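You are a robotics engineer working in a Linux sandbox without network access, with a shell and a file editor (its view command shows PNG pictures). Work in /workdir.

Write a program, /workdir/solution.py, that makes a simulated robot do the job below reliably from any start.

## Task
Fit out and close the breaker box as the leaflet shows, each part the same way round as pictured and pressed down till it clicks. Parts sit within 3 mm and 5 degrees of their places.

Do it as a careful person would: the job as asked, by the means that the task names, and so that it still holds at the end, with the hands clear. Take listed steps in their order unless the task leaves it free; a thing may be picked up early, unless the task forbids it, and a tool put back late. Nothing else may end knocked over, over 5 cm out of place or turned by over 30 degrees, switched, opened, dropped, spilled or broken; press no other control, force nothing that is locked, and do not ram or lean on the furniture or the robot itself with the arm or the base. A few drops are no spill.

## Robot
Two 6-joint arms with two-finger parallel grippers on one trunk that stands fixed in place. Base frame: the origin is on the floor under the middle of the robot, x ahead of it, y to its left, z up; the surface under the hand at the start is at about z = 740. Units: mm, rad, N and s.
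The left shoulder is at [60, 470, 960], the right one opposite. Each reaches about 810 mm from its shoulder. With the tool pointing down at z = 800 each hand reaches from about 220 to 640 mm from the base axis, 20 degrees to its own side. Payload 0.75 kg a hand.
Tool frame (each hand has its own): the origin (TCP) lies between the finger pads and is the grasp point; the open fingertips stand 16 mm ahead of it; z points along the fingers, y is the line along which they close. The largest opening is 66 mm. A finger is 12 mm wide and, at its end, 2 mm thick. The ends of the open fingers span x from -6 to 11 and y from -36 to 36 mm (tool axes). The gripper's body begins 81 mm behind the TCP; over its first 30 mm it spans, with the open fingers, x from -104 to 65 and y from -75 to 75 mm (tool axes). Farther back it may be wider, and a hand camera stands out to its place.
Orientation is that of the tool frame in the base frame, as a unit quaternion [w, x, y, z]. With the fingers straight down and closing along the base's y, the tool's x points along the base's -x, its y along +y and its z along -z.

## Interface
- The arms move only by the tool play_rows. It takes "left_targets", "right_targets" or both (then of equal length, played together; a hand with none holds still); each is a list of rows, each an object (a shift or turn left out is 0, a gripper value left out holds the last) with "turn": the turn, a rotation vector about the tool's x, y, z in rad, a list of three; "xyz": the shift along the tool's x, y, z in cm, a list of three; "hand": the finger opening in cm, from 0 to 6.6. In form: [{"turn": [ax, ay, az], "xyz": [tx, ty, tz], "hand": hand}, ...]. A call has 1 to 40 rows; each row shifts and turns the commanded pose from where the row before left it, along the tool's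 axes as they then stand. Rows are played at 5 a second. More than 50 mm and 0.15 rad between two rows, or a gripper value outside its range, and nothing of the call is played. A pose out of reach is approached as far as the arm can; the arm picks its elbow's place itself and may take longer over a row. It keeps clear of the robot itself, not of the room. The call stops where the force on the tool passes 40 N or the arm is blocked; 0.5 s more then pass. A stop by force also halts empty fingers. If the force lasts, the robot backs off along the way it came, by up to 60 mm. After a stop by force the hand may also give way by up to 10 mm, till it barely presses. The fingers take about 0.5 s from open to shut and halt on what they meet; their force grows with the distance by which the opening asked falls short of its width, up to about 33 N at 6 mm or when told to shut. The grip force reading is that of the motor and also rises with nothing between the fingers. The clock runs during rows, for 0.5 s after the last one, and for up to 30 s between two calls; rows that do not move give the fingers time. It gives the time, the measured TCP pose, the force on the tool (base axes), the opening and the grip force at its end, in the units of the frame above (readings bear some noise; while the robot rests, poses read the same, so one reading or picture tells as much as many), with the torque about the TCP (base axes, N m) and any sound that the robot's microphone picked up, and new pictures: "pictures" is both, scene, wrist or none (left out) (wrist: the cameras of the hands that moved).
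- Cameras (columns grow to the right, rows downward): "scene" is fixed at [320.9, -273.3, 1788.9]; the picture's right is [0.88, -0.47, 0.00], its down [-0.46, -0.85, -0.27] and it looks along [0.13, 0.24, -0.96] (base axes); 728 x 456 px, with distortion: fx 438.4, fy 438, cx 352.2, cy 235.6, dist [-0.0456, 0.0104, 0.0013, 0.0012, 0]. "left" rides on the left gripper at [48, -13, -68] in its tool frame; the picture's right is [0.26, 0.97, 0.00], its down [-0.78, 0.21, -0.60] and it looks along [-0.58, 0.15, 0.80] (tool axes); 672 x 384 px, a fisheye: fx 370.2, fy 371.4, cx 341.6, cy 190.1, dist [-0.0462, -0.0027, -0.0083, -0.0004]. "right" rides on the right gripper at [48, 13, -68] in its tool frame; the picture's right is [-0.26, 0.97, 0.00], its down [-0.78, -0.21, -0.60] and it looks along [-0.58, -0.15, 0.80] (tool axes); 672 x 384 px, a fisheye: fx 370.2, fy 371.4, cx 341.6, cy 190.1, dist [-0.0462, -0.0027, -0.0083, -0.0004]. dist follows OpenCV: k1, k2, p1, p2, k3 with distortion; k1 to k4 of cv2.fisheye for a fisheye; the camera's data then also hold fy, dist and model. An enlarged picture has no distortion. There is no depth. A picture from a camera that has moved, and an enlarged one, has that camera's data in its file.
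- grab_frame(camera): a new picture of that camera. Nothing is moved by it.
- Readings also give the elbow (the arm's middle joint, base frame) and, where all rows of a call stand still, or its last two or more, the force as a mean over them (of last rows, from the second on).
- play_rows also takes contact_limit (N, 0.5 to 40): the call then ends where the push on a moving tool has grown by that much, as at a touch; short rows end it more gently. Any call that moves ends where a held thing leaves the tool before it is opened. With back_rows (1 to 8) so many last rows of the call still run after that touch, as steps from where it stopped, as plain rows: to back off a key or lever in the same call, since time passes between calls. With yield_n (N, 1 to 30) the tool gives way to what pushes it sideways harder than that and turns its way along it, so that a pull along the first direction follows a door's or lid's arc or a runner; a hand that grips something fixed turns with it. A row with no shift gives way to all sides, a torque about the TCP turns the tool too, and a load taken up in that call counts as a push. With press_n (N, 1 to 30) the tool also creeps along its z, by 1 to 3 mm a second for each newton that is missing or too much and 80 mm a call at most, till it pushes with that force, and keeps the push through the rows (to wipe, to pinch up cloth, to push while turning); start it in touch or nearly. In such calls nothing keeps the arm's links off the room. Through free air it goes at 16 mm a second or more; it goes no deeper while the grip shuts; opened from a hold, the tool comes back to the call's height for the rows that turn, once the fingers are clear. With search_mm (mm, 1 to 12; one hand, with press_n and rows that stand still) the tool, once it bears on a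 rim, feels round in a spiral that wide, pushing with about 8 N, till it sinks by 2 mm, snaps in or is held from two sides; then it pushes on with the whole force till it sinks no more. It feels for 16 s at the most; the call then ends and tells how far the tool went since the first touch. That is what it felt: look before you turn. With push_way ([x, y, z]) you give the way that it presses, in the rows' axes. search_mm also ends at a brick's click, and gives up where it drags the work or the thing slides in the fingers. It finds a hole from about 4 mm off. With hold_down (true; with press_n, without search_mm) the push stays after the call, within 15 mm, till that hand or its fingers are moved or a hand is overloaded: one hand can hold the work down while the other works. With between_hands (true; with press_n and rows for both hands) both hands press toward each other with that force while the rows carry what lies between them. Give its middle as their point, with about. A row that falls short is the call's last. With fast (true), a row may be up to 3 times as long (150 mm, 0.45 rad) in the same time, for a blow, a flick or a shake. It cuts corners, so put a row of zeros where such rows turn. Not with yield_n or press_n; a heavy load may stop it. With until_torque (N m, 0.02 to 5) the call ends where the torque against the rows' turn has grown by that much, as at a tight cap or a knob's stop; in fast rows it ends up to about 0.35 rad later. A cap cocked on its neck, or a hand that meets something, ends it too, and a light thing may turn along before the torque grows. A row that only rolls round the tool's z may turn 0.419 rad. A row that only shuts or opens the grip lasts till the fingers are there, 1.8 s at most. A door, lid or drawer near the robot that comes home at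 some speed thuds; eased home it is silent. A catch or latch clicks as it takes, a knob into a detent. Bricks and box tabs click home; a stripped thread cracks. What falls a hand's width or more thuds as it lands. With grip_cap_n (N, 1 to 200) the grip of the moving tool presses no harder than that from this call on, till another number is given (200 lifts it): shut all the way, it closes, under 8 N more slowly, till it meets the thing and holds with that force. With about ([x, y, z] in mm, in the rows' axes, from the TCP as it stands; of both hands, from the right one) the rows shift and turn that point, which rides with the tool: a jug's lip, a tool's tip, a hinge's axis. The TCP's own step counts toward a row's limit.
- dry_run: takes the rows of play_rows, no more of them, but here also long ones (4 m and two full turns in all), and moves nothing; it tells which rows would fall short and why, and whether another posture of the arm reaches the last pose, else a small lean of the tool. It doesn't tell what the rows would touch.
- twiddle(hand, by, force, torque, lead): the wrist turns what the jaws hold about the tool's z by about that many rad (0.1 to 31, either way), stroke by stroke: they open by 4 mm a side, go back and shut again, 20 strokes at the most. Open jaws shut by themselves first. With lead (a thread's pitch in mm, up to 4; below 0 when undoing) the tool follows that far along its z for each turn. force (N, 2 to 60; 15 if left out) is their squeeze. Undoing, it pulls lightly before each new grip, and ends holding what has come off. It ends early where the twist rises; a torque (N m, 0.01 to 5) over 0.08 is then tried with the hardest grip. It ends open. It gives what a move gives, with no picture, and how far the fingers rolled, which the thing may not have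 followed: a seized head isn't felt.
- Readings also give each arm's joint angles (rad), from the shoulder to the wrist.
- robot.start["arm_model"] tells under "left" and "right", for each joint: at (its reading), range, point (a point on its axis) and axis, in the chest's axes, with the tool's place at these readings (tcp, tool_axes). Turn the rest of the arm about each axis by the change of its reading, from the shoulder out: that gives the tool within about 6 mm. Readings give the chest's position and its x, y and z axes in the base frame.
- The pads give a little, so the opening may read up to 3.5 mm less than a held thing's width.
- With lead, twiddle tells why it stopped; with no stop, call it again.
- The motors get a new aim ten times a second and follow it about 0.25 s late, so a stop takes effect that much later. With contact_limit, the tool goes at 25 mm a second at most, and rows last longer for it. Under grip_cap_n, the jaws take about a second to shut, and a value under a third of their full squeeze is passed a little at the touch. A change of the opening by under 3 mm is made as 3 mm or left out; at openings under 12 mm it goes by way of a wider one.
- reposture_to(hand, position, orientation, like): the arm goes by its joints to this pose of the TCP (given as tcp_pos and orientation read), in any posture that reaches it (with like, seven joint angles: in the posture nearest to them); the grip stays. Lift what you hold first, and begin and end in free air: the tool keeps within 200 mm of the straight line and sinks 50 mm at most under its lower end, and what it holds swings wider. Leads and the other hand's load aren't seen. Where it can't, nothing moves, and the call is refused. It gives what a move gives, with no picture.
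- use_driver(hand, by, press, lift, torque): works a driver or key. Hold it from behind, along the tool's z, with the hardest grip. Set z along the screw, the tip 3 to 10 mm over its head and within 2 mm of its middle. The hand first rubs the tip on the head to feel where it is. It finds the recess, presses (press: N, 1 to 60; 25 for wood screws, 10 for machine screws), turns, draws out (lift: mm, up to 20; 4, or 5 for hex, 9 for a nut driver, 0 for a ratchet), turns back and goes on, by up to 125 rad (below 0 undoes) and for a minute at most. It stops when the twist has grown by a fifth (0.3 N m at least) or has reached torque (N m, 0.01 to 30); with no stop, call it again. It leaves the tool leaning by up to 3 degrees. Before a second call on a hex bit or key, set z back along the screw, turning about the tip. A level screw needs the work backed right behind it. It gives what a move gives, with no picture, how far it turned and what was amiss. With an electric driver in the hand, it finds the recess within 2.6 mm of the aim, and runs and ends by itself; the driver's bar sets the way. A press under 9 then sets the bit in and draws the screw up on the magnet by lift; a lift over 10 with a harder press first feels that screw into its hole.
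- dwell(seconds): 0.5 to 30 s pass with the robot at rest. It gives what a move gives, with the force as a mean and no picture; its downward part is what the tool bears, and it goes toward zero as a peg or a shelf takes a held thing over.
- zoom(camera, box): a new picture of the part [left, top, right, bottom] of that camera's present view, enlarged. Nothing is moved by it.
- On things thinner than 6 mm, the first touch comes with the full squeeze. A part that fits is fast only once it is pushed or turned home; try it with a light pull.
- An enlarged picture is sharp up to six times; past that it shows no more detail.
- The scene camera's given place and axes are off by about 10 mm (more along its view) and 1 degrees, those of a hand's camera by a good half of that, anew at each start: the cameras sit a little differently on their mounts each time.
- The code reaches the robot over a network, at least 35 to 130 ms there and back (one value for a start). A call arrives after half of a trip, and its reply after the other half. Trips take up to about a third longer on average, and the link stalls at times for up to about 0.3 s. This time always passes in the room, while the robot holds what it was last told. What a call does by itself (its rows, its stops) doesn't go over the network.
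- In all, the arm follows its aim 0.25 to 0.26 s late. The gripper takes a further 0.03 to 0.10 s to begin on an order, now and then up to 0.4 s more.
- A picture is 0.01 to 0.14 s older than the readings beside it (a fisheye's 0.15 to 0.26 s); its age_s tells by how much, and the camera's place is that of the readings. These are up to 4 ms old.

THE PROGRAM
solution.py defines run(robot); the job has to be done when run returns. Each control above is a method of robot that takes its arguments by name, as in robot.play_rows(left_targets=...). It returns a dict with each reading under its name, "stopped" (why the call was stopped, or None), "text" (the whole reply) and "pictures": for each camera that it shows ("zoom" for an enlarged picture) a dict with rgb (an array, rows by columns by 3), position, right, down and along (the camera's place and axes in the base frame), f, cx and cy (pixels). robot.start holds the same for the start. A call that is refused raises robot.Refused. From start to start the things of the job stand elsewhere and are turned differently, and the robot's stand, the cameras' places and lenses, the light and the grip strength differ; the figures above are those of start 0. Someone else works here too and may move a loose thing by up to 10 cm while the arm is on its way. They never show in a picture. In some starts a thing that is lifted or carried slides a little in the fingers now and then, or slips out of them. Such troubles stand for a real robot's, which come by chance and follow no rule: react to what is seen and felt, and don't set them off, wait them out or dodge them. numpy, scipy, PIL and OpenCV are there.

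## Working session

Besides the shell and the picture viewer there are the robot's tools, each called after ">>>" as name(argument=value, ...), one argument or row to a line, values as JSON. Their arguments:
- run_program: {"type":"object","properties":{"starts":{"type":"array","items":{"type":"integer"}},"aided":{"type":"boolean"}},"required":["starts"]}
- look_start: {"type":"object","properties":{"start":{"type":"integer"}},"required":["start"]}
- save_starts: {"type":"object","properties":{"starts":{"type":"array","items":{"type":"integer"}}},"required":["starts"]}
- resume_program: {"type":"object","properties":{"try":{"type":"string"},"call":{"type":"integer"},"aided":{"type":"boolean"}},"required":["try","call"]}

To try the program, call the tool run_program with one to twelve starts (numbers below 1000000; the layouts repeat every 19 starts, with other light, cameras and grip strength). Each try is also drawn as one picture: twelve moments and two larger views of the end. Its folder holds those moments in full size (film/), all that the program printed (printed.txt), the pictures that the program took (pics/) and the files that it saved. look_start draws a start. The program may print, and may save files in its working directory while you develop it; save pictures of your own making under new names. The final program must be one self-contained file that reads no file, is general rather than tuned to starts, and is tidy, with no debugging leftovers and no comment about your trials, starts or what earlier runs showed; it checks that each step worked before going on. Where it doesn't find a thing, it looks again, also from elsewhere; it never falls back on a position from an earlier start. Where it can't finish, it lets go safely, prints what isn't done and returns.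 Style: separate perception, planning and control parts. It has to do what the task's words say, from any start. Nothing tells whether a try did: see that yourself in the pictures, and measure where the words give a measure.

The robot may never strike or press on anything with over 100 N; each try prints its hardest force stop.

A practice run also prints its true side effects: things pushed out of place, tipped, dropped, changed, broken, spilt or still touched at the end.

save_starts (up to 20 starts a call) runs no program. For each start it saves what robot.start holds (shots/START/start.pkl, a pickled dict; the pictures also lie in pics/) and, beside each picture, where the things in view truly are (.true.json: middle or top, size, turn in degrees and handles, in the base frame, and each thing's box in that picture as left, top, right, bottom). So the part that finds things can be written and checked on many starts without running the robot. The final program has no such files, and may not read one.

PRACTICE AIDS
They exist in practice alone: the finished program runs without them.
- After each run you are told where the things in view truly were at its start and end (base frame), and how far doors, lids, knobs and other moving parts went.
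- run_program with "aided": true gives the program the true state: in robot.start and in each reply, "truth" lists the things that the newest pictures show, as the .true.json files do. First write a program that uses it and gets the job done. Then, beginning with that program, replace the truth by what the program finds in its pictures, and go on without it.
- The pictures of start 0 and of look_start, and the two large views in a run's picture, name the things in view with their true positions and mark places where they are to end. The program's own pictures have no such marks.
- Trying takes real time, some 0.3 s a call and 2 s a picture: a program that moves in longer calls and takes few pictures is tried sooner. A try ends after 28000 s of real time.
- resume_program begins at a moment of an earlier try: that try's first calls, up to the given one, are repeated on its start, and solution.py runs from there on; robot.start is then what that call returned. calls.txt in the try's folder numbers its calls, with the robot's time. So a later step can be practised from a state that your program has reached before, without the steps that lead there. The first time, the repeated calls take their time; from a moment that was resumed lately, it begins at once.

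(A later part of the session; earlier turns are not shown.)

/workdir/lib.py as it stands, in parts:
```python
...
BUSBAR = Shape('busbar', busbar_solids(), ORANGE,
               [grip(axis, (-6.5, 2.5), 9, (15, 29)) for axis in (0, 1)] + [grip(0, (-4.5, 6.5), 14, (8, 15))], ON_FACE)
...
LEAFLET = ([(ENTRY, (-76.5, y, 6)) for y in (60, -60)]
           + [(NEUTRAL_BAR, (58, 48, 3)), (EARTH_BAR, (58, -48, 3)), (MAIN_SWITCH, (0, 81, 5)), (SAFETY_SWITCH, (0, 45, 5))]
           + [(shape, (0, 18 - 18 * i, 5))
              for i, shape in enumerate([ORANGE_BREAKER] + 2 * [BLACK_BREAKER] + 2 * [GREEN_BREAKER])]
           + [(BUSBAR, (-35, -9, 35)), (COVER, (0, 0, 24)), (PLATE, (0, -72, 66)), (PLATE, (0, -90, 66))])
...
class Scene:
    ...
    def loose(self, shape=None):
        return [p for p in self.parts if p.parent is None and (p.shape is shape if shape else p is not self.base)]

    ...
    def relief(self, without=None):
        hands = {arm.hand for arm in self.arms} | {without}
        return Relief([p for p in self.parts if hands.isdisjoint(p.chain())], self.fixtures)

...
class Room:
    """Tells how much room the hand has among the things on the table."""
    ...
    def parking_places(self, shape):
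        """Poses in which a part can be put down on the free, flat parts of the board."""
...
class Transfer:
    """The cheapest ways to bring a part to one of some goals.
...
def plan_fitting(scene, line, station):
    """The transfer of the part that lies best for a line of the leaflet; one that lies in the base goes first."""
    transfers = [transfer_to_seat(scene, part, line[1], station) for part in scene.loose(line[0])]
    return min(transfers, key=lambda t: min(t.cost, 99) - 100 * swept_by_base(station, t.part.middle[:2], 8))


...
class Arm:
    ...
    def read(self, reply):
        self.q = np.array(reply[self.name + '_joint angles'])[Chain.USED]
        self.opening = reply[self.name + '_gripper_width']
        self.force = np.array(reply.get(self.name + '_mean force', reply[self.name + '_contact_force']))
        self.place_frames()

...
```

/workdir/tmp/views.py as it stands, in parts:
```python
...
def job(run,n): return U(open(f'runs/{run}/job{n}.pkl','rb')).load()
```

```bash
cd /workdir && cat mkfinal.py mkdev.sh mk.sh lg.sh && diff -r bak/src054 src | head -300
```

```text
import ast,glob,re,sys
src=''.join(open(f).read() for f in sorted(glob.glob('/workdir/src/[a-y]_*.py')))
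lines=src.split('\n'); drop=set()
def is_trace(n): return isinstance(n,ast.Call) and getattr(n.func,'id','')=='trace' or isinstance(n,ast.IfExp) and is_trace(n.body)
for n in ast.walk(ast.parse(src)):
    if isinstance(n,ast.Expr) and is_trace(n.value): drop|=set(range(n.lineno-1,n.end_lineno))
s='\n'.join(l for i,l in enumerate(lines) if i not in drop and '# DEV' not in l)
s=s.replace("        view = self.look(arm, 3)\n","        self.look(arm, 3)\n")
s=re.sub(r'\n+(# ={20,}\n# [^=\n]+\n# ={20,}\n)\n*',r'\n\n\n\1\n',s)
tree=ast.parse(s)
assert not re.search(r'(?<!np.)\btrace\(|traceback|DEV',s)
# unused names
for f in ast.walk(tree):
    if isinstance(f,ast.FunctionDef):
        st={n.id for n in ast.walk(f) if isinstance(n,ast.Name) and isinstance(n.ctx,ast.Store)}|{a.arg for a in f.args.args}
        ld={n.id for n in ast.walk(f) if isinstance(n,ast.Name) and isinstance(n.ctx,ast.Load)}
        if st-ld-{'_','self'}: print('unused in',f.name,st-ld-{'_','self'})
names=set(re.findall(r'(?:def|class) (\w+)',s))|set(re.findall(r'self\.(\w+)',s))|set(re.findall(r'\b[A-Z][A-Z_]+\b',s))
print('used once:',[n for n in names if len(re.findall(r'\b'+n+r'\b',s))==1],'long lines:',sum(len(l)>130 for l in s.split('\n')),'lines',s.count('\n'))
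open(sys.argv[1] if len(sys.argv)>1 else '/workdir/solution.py','w').write(s)
#!/bin/sh
./mk.sh; (echo "import os; os.environ['OPENBLAS_NUM_THREADS']='1'"; cat lib.py dev.py; echo "cv2.setNumThreads(1)"; [ -n "$1" ] && echo "RESUME='$1'") > solution.py; python3 -m pyflakes solution.py 2>/dev/null | head; python3 -c "import ast;ast.parse(open('solution.py').read())"
#!/bin/sh
cat src/[a-y]_*.py > lib.py
#!/bin/sh
# lg.sh run from to [grep -v pattern]
awk -v a=$2 -v b=$3 '{n=($1=="!!")?$2:$1} n+0>=a && n+0<=b' runs/$1/log.txt | grep -vE "${4:-XXXX}|stops so far" | sed -E 's/ +/ /g; s/\[ /[/g; s/ \]/]/g; s/\.([] ])/\1/g' | cut -c1-150
diff -r bak/src054/b_models.py src/b_models.py
284c284,286
< BUSBAR_WAYS = pose(1.25 * X, YAWS[::6]) @ pose(-1.25 * X)
---
> BUSBAR_SPINE = np.array([1.25, 0, 11.5])
> BUSBAR_WAYS = pose(BUSBAR_SPINE, YAWS[::6]) @ pose(-BUSBAR_SPINE)
> BUSBAR_ROLLS = pose(BUSBAR_SPINE, [rot(angle * DEG * Y) for angle in (-25, -12, 0, 12, 25)]) @ pose(-BUSBAR_SPINE)
diff -r bak/src054/e_search.py src/e_search.py
240c240,241
<         self.margin = 0.02    # by how much this way round has fitted the views better than the other
---
>         self.margin = 0.02    # for the busbar: by how much this way round has fitted the views better than the other,
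>         self.reversal = BUSBAR_WAYS[1]  # and the move that leads from this way to the other
249a251,258
>     def weigh(self, ways, lead):
>         """Adds to the lead of its pose over the other way round, and takes the better.  Returns whether that is the other."""
>         margin = self.margin + lead
>         self.local, other = ways[::-1] if margin < 0 else ways
>         self.margin, self.reversal = abs(margin), inv(self.local) @ other
>         trace('  way round', lead, 0, margin)
>         return margin < 0
> 
269,279c278,281
< def locate(part, views, others, heights, seeds):
<     """Fits a lying part to the views, starting from the seed poses.
< 
<     Returns how well it fits, and how well its mark does.
<     """
<     shape, results = part.shape, []
<     evidences = [Evidence(view, others) for view in views]
<     if shape.radius < 40:
<         rolls = [rot(a * DEG * np.eye(3)[np.argmax(shape.high - shape.low)]) for a in range(30, 360, 30)]
<         seeds = np.concatenate([seeds[:5], seeds[0] @ pose(shape.middle, rolls) @ pose(-shape.middle)])
<     starts = unlike_poses(shape, search(shape, evidences, heights, seeds, 3.5), 6 if shape.radius < 40 else 3)
---
> def best_fit(part, evidences, others, heights, seeds, shift):
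>     """The likeliest rest of a part that some seed poses lead to: its score, how well its edges fit, and its pose."""
>     shape, views, results = part.shape, [e.view for e in evidences], []
>     starts = unlike_poses(shape, search(shape, evidences, heights, seeds, shift), 6 if shape.radius < 40 else 3)
288c290,307
<     _, edges, part.local = max(results, key=lambda r: r[0])
---
>     return max(results, key=lambda r: r[0])
> 
> 
> def locate(part, views, others, heights, seeds):
>     """Fits a lying part to the views, starting from the seed poses.
> 
>     Returns how well it fits, and how well its mark does.
>     """
>     shape, evidences = part.shape, [Evidence(view, others) for view in views]
>     if shape.radius < 40:
>         rolls = [rot(a * DEG * np.eye(3)[np.argmax(shape.high - shape.low)]) for a in range(30, 360, 30)]
>         seeds = np.concatenate([seeds[:5], seeds[0] @ pose(shape.middle, rolls) @ pose(-shape.middle)])
>     _, edges, part.local = best_fit(part, evidences, others, heights, seeds, 3.5)
>     part.reversal = BUSBAR_WAYS[1]
>     if shape is BUSBAR and part.local[2, 2] < 0.7:  # Aslant on one face, it looks much as it does flat on the other.
>         scores, fits, ways = zip(*[best_fit(part, evidences, others, heights, way @ BUSBAR_ROLLS, 2)
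>                                    for way in part.local @ BUSBAR_WAYS])
>         edges = fits[int(part.weigh(ways, (scores[0] - scores[1]) * len(views) / 3))]
diff -r bak/src054/f_scene.py src/f_scene.py
200c200
<         before, others = part.local, self.bodies(part)
---
>         before, margin, others = part.local, part.margin, self.bodies(part)
203c203
<         part.local = part.shape.nearest(part.local, before) if found else before
---
>         part.local, part.margin = (part.shape.nearest(part.local, before), part.margin) if found else (before, margin)
285c285
<     ways = part.local @ BUSBAR_WAYS
---
>     ways = [part.local, part.local @ part.reversal]
292,295c292
<     margin = part.margin + fits[0] - fits[1]
<     trace('  way round', *fits, margin)
<     part.local, part.margin = ways[int(margin < 0)], abs(margin)
<     if margin < 0:
---
>     if part.weigh(ways, fits[0] - fits[1]):
diff -r bak/src054/j_job.py src/j_job.py
16c16
<         self.handled, self.tried = set(), set()
---
>         self.handled, self.tried, self.clicks_waived = set(), set(), 0
101a102,105
>     def clicks_owed(self):
>         """How many of the parts in the base have not clicked, or have popped out again."""
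>         return len(self.scene.fitted()) - sum(arm.clicks for arm in self.scene.arms)
> 
103,118c107,122
<         """Presses on a part, and on any that has popped out, till all have clicked."""
<         arms, fitted = self.scene.arms, self.scene.fitted()
<         pops = [at for arm in arms for at in arm.pops]
<         suspects = [part] + sorted(fitted if pops else [], key=lambda p: np.linalg.norm(pops - p.middle, axis=1).min())[:4]
<         touches = [(p, spot) for p in suspects + [part] * bool(pops) for spot in PRESS_SPOTS.get(p.shape, MODULE_SPOTS)]
<         while sum(arm.clicks for arm in arms) < len(fitted):
<             if touches:
<                 self.hands.press_home(*touches.pop(0))
<             elif part.fast:
<                 arms[0].clicks += 1
<             else:
<                 part.attach(None)
<                 part.local = min(part.local @ part.shape.twins, key=lambda placed: placed[2, 2])
<                 self.handled.add(part)
<                 raise Setback(f'the {part.shape.name} does not click')
<         for arm in arms:
---
>         """Presses on a part, and on those near which something has popped out, till all have clicked."""
>         pops = [at for arm in self.scene.arms for at in arm.pops]
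>         others = [p for p in self.scene.fitted() if pops and p is not part]
>         suspects = [part] + sorted(others, key=lambda p: np.linalg.norm(pops - p.middle, axis=1).min())
>         for suspect in suspects[:3] + suspects + suspects[:3] if part.fast else suspects[:2] + suspects[:4]:
>             for spot in PRESS_SPOTS.get(suspect.shape, MODULE_SPOTS):
>                 if self.clicks_owed() > self.clicks_waived:
>                     self.hands.press_home(suspect, spot)
>         if self.clicks_owed() > self.clicks_waived and not part.fast:
>             part.attach(None)
>             part.local = min(part.local @ part.shape.twins, key=lambda placed: placed[2, 2])
>             self.handled.add(part)
>             raise Setback(f'the {part.shape.name} does not click')
>         self.clicks_waived = self.clicks_owed()
>         trace('SETBACK clicks waived', self.clicks_waived) if self.clicks_waived else 0
>         for arm in self.scene.arms:
195c199,200
<               if (shape, place) in job.open_lines or not job.scene.part_in(place)] + ['tidying up'] * (not tidy)
---
>               if (shape, place) in job.open_lines or not job.scene.part_in(place)]
>     undone += ['getting every fitted part to click'] * (job.clicks_owed() > 0) + ['tidying up'] * (not tidy)
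```

```bash
cd /workdir && cat dev.py && cat src/j_job.py
```

```text
# development harness: logs calls, keeps pictures
import pickle, time, os, sys, copyreg, traceback, resource
np.set_printoptions(precision=1,suppress=True,linewidth=200,legacy='1.25')
LOG=open('log.txt','w'); DEV={}; TIMES={}; T0=time.time()
def log(*a): print(*a,file=LOG,flush=True)
class Spy:
    KNOWN=('tcp_pos','orientation','contact_force','mean force','moment','gripper_width','grasp_force','joint angles','elbow','chest','joints allow','stops so far')
    def __init__(s,robot): s.r=robot; s.start=robot.start; s.Refused=robot.Refused; s.n=0; s.truth=robot.start.get('truth'); s.last=robot.start; s.b=s.truth and ([np.array(t['centre'])-((0,0,0) if 'board' in t['name'] else (55,0,19)) for t in s.truth if 'breaker box' in t['name']]+[np.array(t['centre'])-(-65,280,35) for t in s.truth if 'orange' in t['name']]+[np.zeros(3)])[0]
    def __getstate__(s): return dict(n=s.n,truth=s.truth,b=s.b)
    def __setstate__(s,d): s.__dict__.update(d)
    def __getattr__(s,k):
        if k.startswith('_') or k=='r': raise AttributeError(k)
        def f(**kw):
            t=time.time(); r=getattr(s.r,k)(**kw); s.n+=1; TIMES[k]=TIMES.get(k,0)+np.array([1,time.time()-t])
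            if r.get('truth'): s.truth=r['truth']
            if k not in('zoom','grab_frame'):
                s.last=r; odd=[l for l in r['text'].split('\n')[1:] if not any(w in l.split(':')[0] for w in s.KNOWN)]
                if odd or r['stopped']: log('   !!',s.n,odd,r['stopped'])
            if os.path.exists('STOP') or os.path.exists('/workdir/STOP'): raise SystemError('stopped by hand')
            return r
        return f
def overlay(view,bodies,traced=None,spacing=5,flip=True):
    im=view.rgb.copy(); o=view.outline(bodies,traced or bodies,spacing)
    if len(o):
        for p in view.pixels(o.in_camera()): cv2.circle(im,(int(round(p[0]*16)),int(round(p[1]*16))),10,(255,0,255),-1,cv2.LINE_AA,4)
    return im[::-1,::-1] if flip else im
def shape_named(n): return [s for s in LARGEST_FIRST if s.name==n][0]
def picklable():
    import types; m=types.ModuleType(__name__); m.__dict__.update(globals()); sys.modules[__name__]=m; copyreg.pickle(Shape,lambda s:(shape_named,(s.name,)))
def fmt(a):
    R=DEV['robot']
    if isinstance(a,(float,np.floating)): return f'{a:.2f}'
    if isinstance(a,Part):
        s=f'<{a.shape.name[:7]} {a.middle.round(0)} t{np.arccos(np.clip(a.world[2,2],-1,1))/DEG:.0f}'; T=[t for t in R.truth or [] if a.shape.name.split()[0] in t['name']]
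        if T:
            t=min(T,key=lambda t:np.linalg.norm(t['centre']-R.b-a.middle)); s+=f"/{t['tilt']:.0f} err {a.middle-t['centre']+R.b}"
            if t['tilt']<20: s+=' dy%.0f'%((np.arctan2(a.world[1,0],a.world[0,0])/DEG-t['yaw'])%180-90)
        return s+'>'
    if isinstance(a,View):
        sc=DEV['job'].scene; cv2.imwrite(f'v{R.n:04d}.jpg',overlay(a,sc.bodies())[...,::-1])
        pickle.dump(dict(cam=a.camera.world,tint=a.camera.tint,parts=[(p.shape.name,p.world,p.parent is not None) for p in sc.parts],arms=[(m.tool,m.opening,m.camera is a.camera) for m in sc.arms]),open(f's{R.n:04d}.pkl','wb')); return f'v{R.n}'
    if isinstance(a,Job):
        pickle.dump(a,open(f'job{R.n}.pkl','wb')); return f"t={R.last['t']:.0f} real={time.time()-T0:.0f} cpu={time.process_time():.0f} mem={resource.getrusage(0).ru_maxrss//1024}"
    if isinstance(a,tuple): return ' '.join(map(fmt,a))
    return str(a)
def trace(*a):
    if not str(a[0]).startswith('lead'): log(DEV['robot'].n,*map(fmt,a))
RESUME=None
JL=open('joints.txt','w'); real_send=Arm.send
def send(s,aims,opening=None,still=0):
    q0,a0=s.q,s.aim
    try: real_send(s,aims,opening,still)
    finally: print(s.robot.n,s.side,sys._getframe(2).f_code.co_name,len(aims),still,int(s.load is not None),*['%.4f'%v for v in np.r_[q0,a0,s.aim,s.q,s.force]],file=JL,flush=True)
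Arm.send=send
real_run=run; real_init=Job.__init__
def init(s,robot): DEV['job']=s; real_init(s,robot)
Job.__init__=init
def run(robot):
    picklable()
    try:
        if RESUME:
            job=DEV['job']=pickle.load(open('/workdir/runs/'+RESUME,'rb')); R=DEV['robot']=job.robot; R.r=robot; R.last=R.start=robot.start; R.Refused=robot.Refused
            job.work(); job.tidy_up()
        else:
            R=DEV['robot']=Spy(robot); real_run(R)
    except Exception: log(traceback.format_exc()); print('CRASH')
    log('END',TIMES)


# ======================================================================================
# The job
# ======================================================================================

class Job:
    """Works through the leaflet, and picks up the thread again after a setback."""

    ATTEMPTS = 12

    def __init__(self, robot):
        self.robot, self.scene = robot, Scene(robot)
        self.hands = Hands(self.scene)
        self.open_lines = dict.fromkeys(LEAFLET)  # each with the station at which it is to be done
        self.handled, self.tried, self.clicks_waived = set(), set(), 0
        self.troubles = (Setback, robot.Refused, ValueError, IndexError, cv2.error)  # the last three: a useless picture

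    def prepare(self):
        scene, arms = self.scene, [Arm(self.robot, name) for name in ('left', 'right')]
        for arm in arms:
            arm.stand_aside()
        if not any(scene.find_board() > 0.2 for _ in range(3)):
            raise Setback('the board is not to be seen')
        for arm in arms:
            arm.anchor(scene.robot_pose)
        scene.arms += arms
        scene.survey()
        for arm in arms:
            self.persist(self.hands.calibrate, arm)
        self.open_lines = plan_stations(scene)

    def carry(self, transfer, hold=None):
        """Takes a part, by way of other places if need be, till a hand holds it fit for a goal."""
        part = transfer.part
        self.handled.add(part)
        if not hold and (np.isinf(transfer.cost) or len(part.missed) > 2):
            try:
                self.hands.nudge(transfer)
            finally:
                self.scene.dismiss(part)
            raise Setback(f'the {part.shape.name} had to be pushed free')
        for _ in range(6):
            hold = hold or self.hands.pick(part, transfer)
            place, final = transfer.put(hold)
            trace('put', final, place[:3, 3], place[2, :3])
            if final:
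                return hold.arm, place
            self.hands.set_down(hold.arm, place)
            hold = None
        raise Setback(f'the {part.shape.name} cannot be turned the right way')

    def move_base(self, station):
        scene = self.scene
        for _ in range(3):
            scene.find_base()
            shift, turn = apart(scene.base.local, station)
            if shift < 2.5 and turn < 0.9 * DEG if station is STATIONS[0] else shift < 9 and turn < 4 * DEG:
                return
            for _ in scene.loose():
                if not (transfer := plan_clearing(scene, station, self.open_lines)):
                    break
                self.hands.set_down(*self.carry(transfer))
            self.hands.drag_base(station)
        raise Setback('the base does not go where it should')

    def get_ready(self, line):
        """Checks what lies where and brings the base within reach.  Returns the transfer for the line."""
        scene, shape = self.scene, line[0]
        if scene.strays(scene.overview()) or not scene.loose(shape):
            self.take_stock()
        if not scene.loose(shape) or scene.missing(shape) and shape in self.tried:
            self.hands.search_for(shape)
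        if not scene.loose(shape):
            raise Setback(f'no {shape.name} is to be seen')
        self.move_base(self.open_lines[line])
        transfer = plan_fitting(scene, line, scene.base.local)
        if np.isinf(transfer.cost) and (station := plan_other_station(scene, line)) is not None:
            self.open_lines[line] = station
            self.move_base(station)
            transfer = plan_fitting(scene, line, scene.base.local)
        return transfer

    def fit(self, transfer, place):
        part, shape, hold = transfer.part, transfer.shape, None
        self.tried.add(shape)
        if abs(part.local[2, 2]) < 0.7 and not part.refusals:
            part.local = min(part.local @ shape.twins, key=lambda placed: transfer.take(placed).cost)
        for _ in range(2):
            arm, goal = self.carry(transfer, hold)
            refusals = part.refusals
            if self.hands.insert(arm, Frame(shape.nearest(pose(place), goal), self.scene.base)):
                return
            if shape is not ENTRY or part.refusals == refusals:
                break
            # A cable entry looks the same upside down, and only the missing click gives that away.
            part.local = part.gripped = part.local @ shape.twins[1]
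            hold = Hold(arm, inv(part.local), arm.opening + 1, 0)
        part.missed.append(inv(part.local))
        raise Setback(f'the {shape.name} does not go home')

    def clicks_owed(self):
        """How many of the parts in the base have not clicked, or have popped out again."""
        return len(self.scene.fitted()) - sum(arm.clicks for arm in self.scene.arms)

    def secure(self, part):
        """Presses on a part, and on those near which something has popped out, till all have clicked."""
        pops = [at for arm in self.scene.arms for at in arm.pops]
        others = [p for p in self.scene.fitted() if pops and p is not part]
        suspects = [part] + sorted(others, key=lambda p: np.linalg.norm(pops - p.middle, axis=1).min())
        for suspect in suspects[:3] + suspects + suspects[:3] if part.fast else suspects[:2] + suspects[:4]:
            for spot in PRESS_SPOTS.get(suspect.shape, MODULE_SPOTS):
                if self.clicks_owed() > self.clicks_waived:
                    self.hands.press_home(suspect, spot)
        if self.clicks_owed() > self.clicks_waived and not part.fast:
            part.attach(None)
            part.local = min(part.local @ part.shape.twins, key=lambda placed: placed[2, 2])
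            self.handled.add(part)
            raise Setback(f'the {part.shape.name} does not click')
        self.clicks_waived = self.clicks_owed()
        trace('SETBACK clicks waived', self.clicks_waived) if self.clicks_waived else 0
        for arm in self.scene.arms:
            arm.pops = []

    def do_line(self, line):
        place = line[1]
        while not self.scene.part_in(place):
            self.fit(self.get_ready(line), place)
        self.secure(self.scene.part_in(place))

    def free_hands(self):
        for arm in self.scene.arms:
            for _ in range(2):
                with contextlib.suppress(*self.troubles):
                    if not arm.at_rest:
                        self.hands.put_away(arm)
                    break
            else:
                trace('SETBACK giving up the load')
                self.hands.give_up(arm)

    def take_stock(self, afresh=False):
        self.free_hands()
        self.hands.rest()
        if afresh:
            self.scene.parts = [self.scene.base] + self.scene.fitted()
        self.scene.survey(self.handled)
        self.handled = set()

    def persist(self, step, *arguments):
        for attempt in range(self.ATTEMPTS):
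            try:
                if attempt:
                    self.take_stock(afresh=attempt % 4 == 0)
                return step(*arguments)
            except self.troubles as setback:
                print('Setback:', setback)
                trace('SETBACK', setback, '' if isinstance(setback, Setback) else 'CRASH ' + traceback.format_exc())
        raise Setback('too many setbacks')

    def work(self):
        for line in list(self.open_lines):
            trace('=====', self, line[0].name)
            self.persist(self.do_line, line)
            del self.open_lines[line]

    def finish(self):
        """Puts the base back into its nest, sees that the cover has stayed on, and takes the hands clear."""
        self.move_base(STATIONS[0])
        if not self.open_lines and (cover := self.scene.part_in(dict(LEAFLET)[COVER])):
            self.secure(cover)
        self.hands.rest()

    def tidy_up(self):
        """Ends the job, done or not.  Returns whether the base is in its nest and the hands are clear."""
        trace('=====', self, 'nest')
        try:
            if self.open_lines:
                self.persist(self.free_hands)
            self.persist(self.finish)
            return True
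        except Setback:
            with contextlib.suppress(*self.troubles):
                self.free_hands()
                self.hands.rest()
            return False


def run(robot):
    cv2.setNumThreads(1)
    job = Job(robot)
    try:
        job.prepare()
        job.work()
    except job.troubles as setback:
        print(f'Giving up: {setback}.')
    tidy = not job.scene.arms or job.tidy_up()
    undone = [f'fitting the {shape.name}' for shape, place in LEAFLET
              if (shape, place) in job.open_lines or not job.scene.part_in(place)]
    undone += ['getting every fitted part to click'] * (job.clicks_owed() > 0) + ['tidying up'] * (not tidy)
    print('Not done: ' + ', '.join(undone) if undone else 'The breaker box is fitted out and closed.')
```

```bash
cd /workdir && cat src/g_plan.py
```

```text
# ======================================================================================
# Planning
# ======================================================================================

LONGEST_REACH = 586  # from shoulder to wrist


def tool_at(point, closing, approach):
    """The tool's pose with its tip at a point."""
    return pose(point, np.stack([np.cross(closing, approach), closing, approach], -1)) @ pose(-TIP)


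def leaning_tool(point, bearing, lean, roll):
    """The tool pointing down and by lean toward the bearing, rolled about itself (all in degrees)."""
    turn = rot(Z * bearing * DEG) @ rot(-Y * lean * DEG) @ rot(-Z * roll * DEG)
    return tool_at(point, turn[:, 1], -turn[:, 2])


def finger_cloud():
    levels = (16.5, 14, 11, 7, 3, -2, -8, -15, -23, -32, -42, -52, -64)
    sections = {-77: (-21, 22, 6, 30), -51: (-26, 28, 6, 30), -20: (-15, 19, 4, 21), 16.5: (-2.3, 7.7, 0.1, 2)}
    points = []
    for z in levels:
        x0, x1, y0, y1 = (np.interp(z, list(sections), column) for column in zip(*sections.values()))
        points += itertools.product(np.linspace(x0, x1, 3 if z > 0 else 5), (y0, y1), [z])
    return np.vstack([np.array(points) * (1, side, 1) for side in (-1, 1)])


FINGER_CLOUD = finger_cloud()
BODY_CLOUD = np.vstack([np.r_[s.vertices, scatter_points(s, 1 / 400)[0]] for s in gripper_solids()])


def finger_points(tools, openings):
    x, y, z = apply_all(tools, FINGER_CLOUD)
    outward = np.float32(np.sign(FINGER_CLOUD[:, 1]) * np.reshape(openings, (-1, 1)) / 2)
    return [c + outward * np.float32(tools[:, i, 1:2]) for i, c in enumerate((x, y, z))]


class Grasps(NamedTuple):
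    """Tool poses in a part's frame, and the width and the cost of each."""
    tools: np.ndarray
    widths: np.ndarray
    costs: np.ndarray
    caution: float = 1

    @property
    def tips(self):
        return self.tools[:, :3] @ np.r_[TIP, 1]


@functools.cache
def grasps_of(shape):
    """The grasps that pinch two opposite faces."""
    pad = np.array([(x, 0, z) for x in (-1, 2.7, 6.4) for z in np.arange(5, 16.5)])
    rows = []
    for axis, (low, high) in shape.grips:
        closing, u, v = np.roll(np.eye(3), -axis, 0)
        middle, half = (low + high) / 2, (high - low) / 2
        for a, b, angle, way in itertools.product((0, -1, 1), (0, -1, 1), np.arange(0, 360, 10) * DEG, (1, -1)):
            offset, approach = a * u + b * v, np.cos(angle) * u + np.sin(angle) * v
            if offset @ approach > 0.6:
                continue
            tool = tool_at(middle + offset * np.maximum(half / 2, half - 8), way * closing, approach)
            touching = apply(tool, pad)[(abs(apply(tool, pad) - middle) < half).all(1)]
            if len(touching) > 0.2 * len(pad):
                lever = np.linalg.norm(np.cross(touching.mean(0) - shape.middle, closing))
                rows.append((tool, 2 * half[axis], 2 * (1 - len(touching) / len(pad)) ** 2 + 0.015 * lever))
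    tools, widths, costs = map(np.array, zip(*rows))
    free = ~(within_solids(finger_points(tools, widths + 1.5), shape.solids, 0.5)
             | within_solids(finger_points(tools, widths + 10), shape.solids, 0.5)
             | within_solids(apply_all(tools, BODY_CLOUD), shape.solids, 7))
    for margin in (2.5, 4.5):
        costs += 1.5 * within_solids(finger_points(tools, widths + 10), shape.solids, margin)
    return Grasps(tools[free], widths[free], costs[free])


def posture_costs(arm, tools, caution=1, strain=1):
    """How awkward each pose is for the arm; infinite where it cannot get there and rise from there."""
    q, reach = arm.model.solve(tools)
    raised, raised_reach = arm.model.solve(shifted(tools, 35 * Z))
    low, high = arm.chain.limits.T + caution * np.outer((1, -1), [0.12, 0.03, 0.12, 0.12, 0.12, 0.15])
    good = ((q > low) & (q < high) & (raised > low) & (raised < high) & (abs(raised - q) < 0.55 - 0.2 * caution)).all(-1)
    good &= (reach > 230) & (np.maximum(reach, raised_reach) < LONGEST_REACH + 8 * (1 - caution))
    good &= (q[..., 4] > 0.12 + 0.13 * caution) & (abs(q[..., 3]) < 2.5 - 0.3 * caution)
    cost = (strain * (np.maximum(reach - 530, 0) / 40) ** 2 + 4 * np.maximum(0.5 - q[..., 4], 0)
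            + 1.0 * (1 + tools[..., 2, 2]) + 0.03 * q[..., 5] ** 2)
    return np.where(good, cost, np.inf)


class Room:
    """Tells how much room the hand has among the things on the table."""

    MARGINS = ((0.8, 0.7, np.inf), (3, 2, 1.5), (6, 3, 0.4))  # sideways, downward, cost if not kept

    def __init__(self, relief):
        self.relief = relief
        self.layers = [relief.widened(by).ravel() for by in (0.8, 3, 6, 10, 16)]

    def costs(self, tools, openings):
        x, y, z = finger_points(tools, openings)
        bx, by, bz = apply_all(tools, BODY_CLOUD)
        fingers, body, cost = Relief.cells(x, y), Relief.cells(bx, by), 0
        for i, (sideways, downward, penalty) in enumerate(self.MARGINS):
            tight = ((z - self.layers[i][fingers] < downward).sum(1)
                     + 2 * (bz - self.layers[i + 2][body] < 4 + 2 * sideways).sum(1))
            cost = cost + np.where(tight > 0, penalty * np.minimum(0.5 + tight / 12, 1.6), 0)
        return cost

    def opening(self, tool, width):
        """The widest opening, within reason, that is no tighter a fit than the narrowest."""
        options = np.minimum(width + np.array([16, 11, 6]), 66)
        return options[np.argmin(self.costs(np.array([tool] * 3), options) + (0, 0.5, 1.2))]

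    def grasp_costs(self, arms, grasps, places, strain=1):
        """Costs, by place, arm and grasp, of holding a part that lies in each of the places."""
        result = np.full((len(places), len(arms), len(grasps.tools)), np.inf, np.float32)
        strain = np.broadcast_to(strain, len(grasps.tools))
        for row, place in zip(result, places):
            up = place[2, :3] @ grasps.tools[:, :3, :3]
            some = np.flatnonzero((up[:, 2] < -0.3) & (abs(up[:, 1]) < 0.6))
            tools = place @ grasps.tools[some]
            cost = np.array([posture_costs(arm, tools, grasps.caution, strain[some]) for arm in arms])
            cost += grasps.costs[some] / 2 + 4 * up[some, 1] ** 2
            reached = np.isfinite(cost).any(0)
            row[:, some[reached]] = cost[:, reached] + self.costs(tools[reached], grasps.widths[some[reached]] + 6)
        return result

    def fitting_costs(self, arms, grasps, places):
        """The same for pressing it home, which goes best from over its middle; a stretched arm leans a tall part over."""
        lever, strain = abs(np.cross(grasps.tips, grasps.tools[:, :3, 1])[:, 2]), 1 + (grasps.tips[:, 2] / 40) ** 4
        costs = 1.5 * self.grasp_costs(arms, grasps, places, strain) + 0.06 * lever + 0.003 * lever ** 2
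        for row, place in zip(costs, places):
            some = np.isfinite(row).any(0)
            row[:, some] += 0.15 * self.straddle(place @ grasps.tools[some], grasps.widths[some])
        return costs

    def straddle(self, tools, widths):
        """How far the shut fingers reach down alongside a neighbour, on whose edge they may catch."""
        x, y, z = finger_points(tools, widths - 6)
        return np.maximum(self.relief.heights.ravel()[Relief.cells(x, y)] - z, 0).max(1)

    def releasing_costs(self, hold, places):
        """The places, each raised by the little that the fingers need to let go there, and their costs."""
        drops = np.array([0, 3, 6, 10])
        costs = np.array([self.grasp_costs([hold.arm], hold.grasps, shifted(places, drop * Z)).ravel() + 3 * drop
                          for drop in drops])
        return shifted(places, drops[costs.argmin(0), None] * Z), costs.min(0)

    def parking_places(self, shape):
        """Poses in which a part can be put down on the free, flat parts of the board."""
        space = cv2.distanceTransform(np.uint8(abs(self.relief.heights) < 0.5), cv2.DIST_L2, 5) * Relief.CELL
        places, rating, result = Relief.places(), np.minimum(space, 50) + 0.01 * space, []
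        while len(result) < 16 and rating.max() > 16:
            spot = places.reshape(-1, 2)[rating.argmax()]
            rating[np.linalg.norm(places - spot, axis=-1) < 55] = 0
            result.append(pose([*spot, 0], shape.parks) @ pose(-shape.middle))
        result = np.concatenate(result)
        x, y, z = apply_all(result, shape.skin)
        result = shifted(result, -z.min(1)[:, None] * Z)[space.ravel()[Relief.cells(x, y)].min(1) > 7]
        rails = (abs(places - BUSBAR_RAILS[:2]) < (9, 56)).all(-1)
        if shape is BUSBAR and (self.relief.heights[rails] < 9).all():
            result = np.concatenate([result, pose(BUSBAR_RAILS, YAWS[::6]) @ pose(-X)])
        return result

    def nearest_place(self, part, hold):
        """A place to put a held part down in."""
        places, costs = self.releasing_costs(hold, np.concatenate(self.parking_places(part.shape) @ part.shape.swaps[:, None]))
        if np.isinf(costs.min(initial=np.inf)):
            raise Setback(f'there is no place for the {part.shape.name}')
        return places[np.argmin(costs + np.linalg.norm(places[:, :3, 3] - part.middle, axis=1) / 100)]

    def gap_below(self, tool, opening, load):
        x, y, z = apply(tool, hand_cloud(opening, load)).T
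        return (z - self.layers[2][Relief.cells(x, y)]).min()

    def headroom(self, tool, opening, load):
        """How far above a pose the hand and its load are well clear of everything."""
        return max(-self.gap_below(tool, opening, load), 0) + 12

    def route(self, arm, goal, opening, lowest):
        """Joint waypoints from where the arm is to the goal: straight up, across, straight down."""
        points, best = hand_cloud(opening, arm.load), (-np.inf, None)
        for height in range(lowest, 240, 20):
            up, down = (rise(arm, tool, height - apply(tool, points)[:, 2].min()) for tool in (arm.tool, goal))
            across = np.linspace(up[-1], down[-1], 40)
            x, y, z = apply_all(np.array([arm.model.forward(q) for q in across]), points)
            best = max(best, ((z - self.layers[4][Relief.cells(x, y)]).min(), (up, down[::-1])), key=lambda r: r[0])
            if best[0] > 18:
                break
        if best[0] < 0:
            raise Setback('there is no free way for the arm')
        return best[1]


def hand_cloud(opening, load):
    fingers = FINGER_CLOUD + np.sign(FINGER_CLOUD) * Y * opening / 2
    return np.vstack([fingers, BODY_CLOUD] + ([apply(load.local, load.shape.skin)] if load else []))


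def within_reach(arm, tool, reach=LONGEST_REACH):
    """The pose drawn in level toward the shoulder as far as need be."""
    wrist = apply(tool, -arm.chain.hand * Z) - arm.model.shoulder[:3, 3]
    out = wrist * (1, 1, 0)
    return shifted(tool, -unit(out) * max(np.linalg.norm(out) - np.sqrt(reach ** 2 - wrist[2] ** 2), 0))


def rise(arm, tool, height):
    """Joint angles along the way up from a pose."""
    heights = np.linspace(0, max(height, 0), int(np.ceil(max(height, 0) / 15)) + 1)
    return [arm.joints_for(within_reach(arm, shifted(tool, h * Z), LONGEST_REACH + 4)) for h in heights]


class Hold(NamedTuple):
    """An arm's grasp on a part."""
    arm: 'Arm'
    grasp: np.ndarray
    width: float
    cost: float

    @property
    def grasps(self):
        return Grasps(self.grasp[None], np.array([self.width]), np.zeros(1), 0.5)


def cheapest_hold(arms, grasps, costs):
    arm, grasp = np.unravel_index(costs.argmin(), costs.shape)
    return Hold(arms[arm], grasps.tools[grasp], grasps.widths[grasp], costs.min())


class Transfer:
    """The cheapest ways to bring a part to one of some goals.

    Where no single hold does it well, the part is put down on the way, to be taken by another
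    grasp or by the other hand.
    """

    DETOUR = 3

    def __init__(self, room, arms, part, goals, pressed):
        self.room, self.arms, self.part, self.shape, self.goals = room, arms, part, part.shape, goals
        self.grasps, self.goal_costs = grasps_of(part.shape), room.fitting_costs if pressed else room.grasp_costs
        self.direct = self.goal_costs(arms, self.grasps, goals).min(0, initial=np.inf)

    def detours(self):
        """The places on the way, the cost of going on from each, and that of going on from each hold."""
        places = self.room.parking_places(self.shape)
        costs, holding = self.room.grasp_costs(self.arms, self.grasps, places), np.float32(self.direct)
        tools = self.grasps.tools
        alike = KDTree(tools.reshape(-1, 16)).query((self.shape.swaps[:, None] @ tools).reshape(-1, len(tools), 16))[1]
        for _ in range(6):
            onward = (costs + holding).min((1, 2)) + self.DETOUR
            holding = np.minimum(holding, (costs + onward[:, None, None]).min(0, initial=np.inf))[:, alike].min(1)
        return (places @ self.shape.swaps[:, None]).reshape(-1, 4, 4), np.tile(onward, len(alike)), holding

    @property
    def cost(self):
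        return self.take(self.part.world).cost

    def needs_both_hands(self):
        taking = self.room.grasp_costs(self.arms, self.grasps, self.part.world[None])[0]
        return np.isfinite(self.direct).any() and np.isinf(taking.min(1) + self.direct.min(1)).all()

    def take(self, placed, like=None):
        """The best hold on the part as it lies; one that resembles the given hold is preferred."""
        costs = self.room.grasp_costs(self.arms, self.grasps, placed[None])[0]
        if like:
            costs[self.arms.index(like.arm)] -= 1.5 * np.exp(-((self.grasps.tools - like.grasp)[:, :3, :3] ** 2).sum((1, 2)))
        for grasp in self.part.missed:
            costs += 3 * np.exp(-((self.grasps.tools - grasp)[:, :3, :3] ** 2).sum((1, 2)) / 2)
        hold = cheapest_hold(self.arms, self.grasps, costs + self.direct)
        if hold.cost > costs.min() + self.direct.min() + self.DETOUR:
            hold = cheapest_hold(self.arms, self.grasps, costs + self.detours[2])
        return hold

    def put(self, hold):
        """Where the part goes next from a hold, and whether that is a goal."""
        direct = self.goal_costs([hold.arm], hold.grasps, self.goals).ravel()
        if direct.min() > self.direct.min() + self.DETOUR:
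            places, costs = self.room.releasing_costs(hold, self.detours[0])
            costs += np.minimum(self.detours[1], 1000)
            if costs.min(initial=np.inf) < direct.min():
                return places[costs.argmin()], False
        if np.isinf(direct.min()):
            raise Setback(f'there is no place for the {self.shape.name}')
        return self.goals[direct.argmin()], True


def tipped(base, rise):
    """The base's pose with its front raised."""
    return base @ pose(78 * X, rot(Y * rise / 156)) @ pose(-78 * X)


def drawn_out(distance):
    """The base's pose when it is drawn toward the robot: it rides on the nest's rim, then on the busbar's rails too."""
    x = NEST[0, 3] - distance
    slope = 0 if distance < 4 else min(4 / max(x + 102, 1), 4 / 81.5)
    return pose([x, 0, 4 - slope * (x + 24) if slope else 0], rot(Y * slope))


def on_rails(station):
    return station[0, 3] + BASE.low[0] < BUSBAR_RAILS[0]


STATIONS = [drawn_out(distance) for distance in (0, 40, 70, 110, 145)]  # at none can a cable entry catch on the rails


def plan_stations(scene):
    """For each line of the leaflet, where the base is to stand so that an arm reaches that place well."""
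    costs = np.zeros((len(LEAFLET), len(STATIONS)))
    for column, station in enumerate(STATIONS):
        relief = Relief([Part(BASE, station)], scene.fixtures)
        for row, (shape, place) in enumerate(LEAFLET):
            goal = station @ pose(place)
            ways = Room(relief).fitting_costs(scene.arms, grasps_of(shape)._replace(caution=1.3), goal[None])
            best = np.sort(ways, axis=None)[:6]
            costs[row, column] = max(best[0], np.minimum(best, 12).mean())
            relief = Relief([Part(shape, goal)], relief.heights)
    trace('station costs', *costs.T.clip(0, 99).round().astype(int))
    costs = np.maximum(np.minimum(costs, 50) - 2, 0) ** 2 + (0, 0.05, 0.1, 1.5, 8)
    change = np.array([[6 * (a is not b) + 12 * (on_rails(a) != on_rails(b)) for a in STATIONS] for b in STATIONS])
    ways = [(cost, []) for cost in change[0]]
    for row in costs:
        ways = [min((total + change[old, new] + row[new], way + [new]) for old, (total, way) in enumerate(ways))
                for new in range(len(STATIONS))]
    way = min((total + back, way) for back, (total, way) in zip(change[0], ways))[1]
    return {line: STATIONS[i] for line, i in zip(LEAFLET, way)}


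def transfer_to_seat(scene, part, place, station):
    """How a part would get to its place in the base, were that at a station."""
    here, scene.base.local = scene.base.local, station
    room, scene.base.local = Room(scene.relief(part)), here
    return Transfer(room, scene.arms, part, station @ pose(place) @ part.shape.swaps, True)


def plan_fitting(scene, line, station):
    """The transfer of the part that lies best for a line of the leaflet; one that lies in the base goes first."""
    transfers = [transfer_to_seat(scene, part, line[1], station) for part in scene.loose(line[0])]
    return min(transfers, key=lambda t: min(t.cost, 99) - 100 * swept_by_base(station, t.part.middle[:2], 8))


def plan_other_station(scene, line):
    """A station next to where the base is at which a line can be done, or None."""
    nearest = sorted(STATIONS, key=lambda station: apart(station, scene.base.local)[0])[1:3]
    return next((station for station in nearest if np.isfinite(plan_fitting(scene, line, station).cost)), None)


def plan_clearing(scene, station, stations):
    """A transfer that has to be made before the base goes to a station, or None.

    A part is moved if it lies in the base's way, or if it has to change hands and the base would leave no room for that.
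    """
    for (shape, place), its_station in stations.items():
        for part in scene.loose(shape):
            in_the_way = swept_by_base(station, apply(part.world, shape.skin)[:, :2], 4).any()
            if in_the_way or its_station is station and on_rails(station):
                later = transfer_to_seat(scene, part, place, station)
                if in_the_way or later.needs_both_hands():
                    places, onward, _ = later.detours
                    free = ~swept_by_base(scene.base.local, np.stack(apply_all(places, shape.skin)[:2], -1), 10).any(1)
                    places, onward = places[free], onward[free]
                    for slack in (2, 6, 15) + (np.inf,) * bool(in_the_way):
                        good = places[onward <= onward.min(initial=np.inf) + slack]
                        transfer = Transfer(Room(scene.relief(part)), scene.arms, part, good, False)
                        if np.isfinite(transfer.cost) or np.isinf(slack):
                            return transfer
    return None


def plan_base_hold(scene, handle, station):
    """A hold on the base, or on the cover on it, that serves both here and at the station."""
    grasps, costs = grasps_of(handle.shape), 0
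    for base in (scene.base.local, station):
        carry = base @ inv(scene.base.local)
        fitted = [Part(p.shape, carry @ p.world) for p in scene.parts if scene.base in p.chain() and p is not handle]
        room = Room(Relief(fitted, scene.relief(scene.base).heights))
        costs = costs + room.grasp_costs(scene.arms, grasps, carry @ handle.world[None])[0]
    return cheapest_hold(scene.arms, grasps, costs + 0.05 * abs(grasps.tips[:, 1]))


@functools.cache
def touches():
    """The shut fingers, ending just over the origin at all leans."""
    tools = np.array([leaning_tool(7 * Z, bearing, lean, roll) for bearing in range(-90, 91, 15)
                      for lean in range(0, 61, 10) for roll in (-90, 0, 90)])
    return Grasps(tools, np.full(len(tools), -6), 4 * (1 + tools[:, 2, 2]))


def plan_touch(scene, point):
    """An arm and a pose in which its shut fingers end just over a point."""
    hold = cheapest_hold(scene.arms, touches(), Room(scene.relief()).grasp_costs(scene.arms, touches(), pose(point)[None])[0])
    return hold._replace(grasp=shifted(hold.grasp, point))


def pushes_on(part):
    """Level pushes on a lying part: where each begins, its stroke, and the pose in which it leaves the part."""
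    points = (apply(part.world, part.shape.skin) - part.middle) * (1, 1, 0)
    for (way, side, _), share, length in itertools.product(YAWS.transpose(0, 2, 1), (0.12, 0.5, 0.88), (18, 40)):
        lever = np.interp(share, (0, 1), ((points @ side).min(), (points @ side).max()))
        start = contact = lever * side + (points @ way + 10 * np.maximum(abs(points @ side - lever) - 6, 0)).min() * way
        turn = np.eye(3)
        for _ in range(4):
            turn = rot(np.cross(contact, way * length / 4) / (0.3 * part.shape.radius ** 2 + start @ start)) @ turn
            contact = turn @ start
        start = start + part.middle
        yield start, way * length, pose(start + way * length, turn) @ pose(-start) @ part.world


def plan_nudge(scene, transfer):
    """A push that leaves a part easier to take: the arm, the shut fingers' pose at its start, and its stroke."""
    part, room, best = transfer.part, transfer.room, (np.inf, None)
    starts, strokes, outcomes = map(np.array, zip(*pushes_on(part)))
    outcomes, around = lay_down(part.shape, outcomes, room.relief.heights)[0], Room(scene.relief())
    middles = outcomes[:, :3] @ np.r_[part.shape.middle, 1]
    costs = np.minimum([transfer.take(outcome).cost for outcome in outcomes], 60)
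    costs += 0.3 * np.maximum(middles[:, 2] - part.middle[2] - 2, 0) ** 2
    costs += 0.3 * np.maximum(abs(middles[:, :2]) - (130, 380), 0).sum(1)
    costs += 0.03 * np.min([np.linalg.norm(middles - arm.model.shoulder[:3, 3], axis=1) for arm in scene.arms], axis=0)
    for i, run_up in itertools.product(np.argsort(costs)[:24], (8, 16, 24, 32, 44)):
        way = np.linspace(starts[i] - run_up * unit(strokes[i]), starts[i] + strokes[i] - (run_up - 7) * unit(strokes[i]), 3)
        way[:, 2] = max(room.layers[2][Relief.cells(*way.T[:2])].max(), apply(part.world, part.shape.corners)[:, 2].min() + 2,
                        part.middle[2] - 10)
        total = around.grasp_costs(scene.arms, touches(), pose(way[:1]))[0] + costs[i] + 0.4 * run_up
        if total.min() < best[0]:
            hold = cheapest_hold(scene.arms, touches(), total + room.grasp_costs(scene.arms, touches(), pose(way[1:])).max(0))
            if hold.cost < best[0] and way[0, 2] < part.middle[2] + 2:
                best = (hold.cost, (hold.arm, shifted(hold.grasp, way[0]), way[-1] - way[0]))
                trace('  nudge?', hold.cost, costs[i], way[0], way[-1] - way[0], hold.grasp[:3, 2])
                plan_nudge.outcome = outcomes[i]  # DEV
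    if best[1] is None:
        raise Setback(f'there is no getting at the {part.shape.name}')
    return best[1]


def plan_rest(arm, eye):
    """Joint angles, out to the arm's own side, at which it hides the least of the table from a camera at eye."""
    rays, options = unit(np.mgrid[290:740:20, -470:471:20, 760:761].reshape(3, -1).T - eye), []
    for bearing, distance in ((58, 270), (90, 270), (120, 360), (145, 360)):
        q = arm.chain.solve(pose(rotation=rot(Z * arm.side * bearing * DEG)) @ leaning_tool([distance, 0, 40], 0, 0, 0))[0]
        tool, points, _ = arm.chain.frames(q)
        spine = apply(arm.shoulder, np.concatenate(np.linspace(points[1:4], [*points[2:4], tool[:3, 3]], 10)))
        hidden = (np.linalg.norm(np.cross(rays[:, None], spine - eye), axis=-1) < 65).any(1)
        options.append((hidden.mean() + bearing / 4000, q))
    return min(options, key=lambda option: option[0])[1]


def swept_by_base(station, points, margin):
    """Which of the points (x, y) the base covers at a station."""
    return (abs(points - station[:2, 3]) < BASE.high[:2] + margin).all(-1)
```

```bash
cd /workdir && tail -40 solution.py | cut -c1-260; grep -n "survey v41" runs/056_start261/log.txt | tr '>' '\n' | grep -i busbar; ls runs/056_start261 | head -30
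```

```text
    return str(a)
def trace(*a):
    if not str(a[0]).startswith('lead'): log(DEV['robot'].n,*map(fmt,a))
RESUME=None
JL=open('joints.txt','w'); real_send=Arm.send
def send(s,aims,opening=None,still=0):
    q0,a0=s.q,s.aim
    try: real_send(s,aims,opening,still)
    finally: print(s.robot.n,s.side,sys._getframe(2).f_code.co_name,len(aims),still,int(s.load is not None),*['%.4f'%v for v in np.r_[q0,a0,s.aim,s.q,s.force]],file=JL,flush=True)
Arm.send=send
real_run=run; real_init=Job.__init__
def init(s,robot): DEV['job']=s; real_init(s,robot)
Job.__init__=init
def run(robot):
    picklable()
    try:
        if RESUME:
            job=DEV['job']=pickle.load(open('/workdir/runs/'+RESUME,'rb')); R=DEV['robot']=job.robot; R.r=robot; R.last=R.start=robot.start; R.Refused=robot.Refused
            job.work(); job.tidy_up()
        else:
            R=DEV['robot']=Spy(robot); real_run(R)
    except Exception: log(traceback.format_exc()); print('CRASH')
    log('END',TIMES)
cv2.setNumThreads(1)
real_prepare=Job.prepare
def prepare(s):
    real_prepare(s); sc=s.scene; rng=np.random.default_rng(int(os.getcwd().split('start')[1]))
    def once(k):
        if not sc.loose(BUSBAR): s.hands.search_for(BUSBAR)
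        part=sc.loose(BUSBAR)[0]; room=Room(sc.relief(part)); places=room.parking_places(BUSBAR); face=1 if rng.random()<0.65 else -1
        places=places[places[:,2,0]*face>0.9]; places=places[rng.permutation(len(places))]
        for i in range(0,len(places),4):
            tr=Transfer(room,sc.arms,part,places[i:i+4],False)
            if tr.direct.min()<6: break
        hold=s.hands.pick(part,tr); log('HOOK took xup %.2f margin %.2f'%(part.world[2,0],part.margin),fmt(part))
        s.hands.set_down(*s.carry(tr,hold)); log('HOOK put xup %.2f'%part.local[2,0]); sc.parts.remove(part); s.take_stock()
        for p in sc.loose(BUSBAR): log('HOOK found xup %.2f margin %.2f'%(p.local[2,0],p.margin),fmt(p))
    for k in range(4): s.persist(once,k)
    s.open_lines=plan_stations(sc)
Job.prepare=prepare
 <busbar [-112.   -0.   15.] t2/0 err [ 0.2 -0.2 -0.5] dy-0
calls.txt
film
film.png
job219.pkl
joints.txt
log.txt
pics
printed.txt
s0019.pkl
s0041.pkl
s0085.pkl
s0094.pkl
s0103.pkl
s0112.pkl
s0134.pkl
s0143.pkl
s0152.pkl
s0161.pkl
s0170.pkl
s0192.pkl
s0201.pkl
s0210.pkl
s0219.pkl
s0220.pkl
solution.py
v0019.jpg
v0041.jpg
v0085.jpg
v0094.jpg
v0103.jpg
```

```bash
cd /workdir && ./mk.sh && head -30 tmp/views.py; cat rp.py | head -30
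```

```text
from lib import *
import pickle,json,glob,os,re
from PIL import Image
np.set_printoptions(precision=2,suppress=True,linewidth=170)
def pics(run):
    calls=[i+1 for i,l in enumerate(open(f'runs/{run}/calls.txt')) if 'zoom' in l]
    fs=sorted(glob.glob(f'runs/{run}/pics/*_zoom.png'),key=lambda f:int(os.path.basename(f).split('_')[0]))
    return dict(zip(calls,fs))
def picture(f):
    j=json.load(open(f[:-3]+'json')); j['rgb']=np.array(Image.open(f).convert('RGB')); return j
SH={s.name:s for s in LARGEST_FIRST}
def restore(run,n,P=None):
    d=pickle.load(open(f'runs/{run}/s{n:04d}.pkl','rb')); P=P or pics(run)
    cam=Camera(d['cam']); cam.tint=d['tint']; v=View(picture(P[n]),cam)
    parts=[Part(SH[a],b) for a,b,c in d['parts']]
    bodies=[Frame(pose(),None,board_solids())]+parts+[Frame(t@pose(Y*s*o/2),None,finger_solids(s)) for t,o,_ in d['arms'] for s in(-1,1)]
    return v,bodies,parts,d
import lib,sys,time
class U(pickle.Unpickler):
    def find_class(s,m,n):
        if n=='Spy' or 'Refused' in n: return type('Spy',(Exception,) if n!='Spy' else (),{})
        if n=='shape_named': return SH.get
        if m.startswith('<') or m in('solution','__main__'): return getattr(lib,n)
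        return super().find_class(m,n)
def job(run,n): return U(open(f'runs/{run}/job{n}.pkl','rb')).load()
# replay helpers
from t8 import *
import os
def snap(run,n):
    p=callpic(run,n); S=pickle.load(open(f'runs/{run}/s{n:04d}.pkl','rb')); cam=Camera(S['cam']); cam.tint=S['tint']
    parts=[Part(SH[s],w) for s,w,_ in S['parts']]
    for q,t in zip(parts,S['parts']): q.fixed=t[2]
    own=[a for a in S['arms'] if a[2]]
    if not own: return None
    T,o,_=own[0]; F=[Frame(T@pose(Y*s*o/2),None,finger_solids(s)) for s in(-1,1)]
    return View(p,cam),parts,[BOARD]+parts+F,T
BOARD=Frame(pose(),None,board_solids())
def snaps(run): return sorted(int(f[1:5]) for f in os.listdir('runs/'+run) if f[0]=='s' and f.endswith('.pkl') and f[1].isdigit())
```

```bash
cd /workdir && cat > tmp/c261.py <<'E'
exec(open('tmp/views.py').read())
j=job('056_start261',219); sc=j.scene
line=[l for l in LEAFLET if l[0] is BUSBAR][0]
print('real job: busbar transfer cost',plan_fitting(sc,line,sc.base.local).cost)
part=sc.loose(BUSBAR)[0]; room=Room(sc.relief(part)); places=room.parking_places(BUSBAR)
places=places[abs(places[:,2,0])>0.9]
tr=Transfer(room,sc.arms,part,places,False)
print('hook: all flat goals',len(places),'direct',tr.direct.min(),'cost',tr.cost)
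E
python3 - < tmp/c261.py
```

```text
real job: busbar transfer cost 1.3470950722694397
hook: all flat goals 78 direct 0.4346157 cost inf
```

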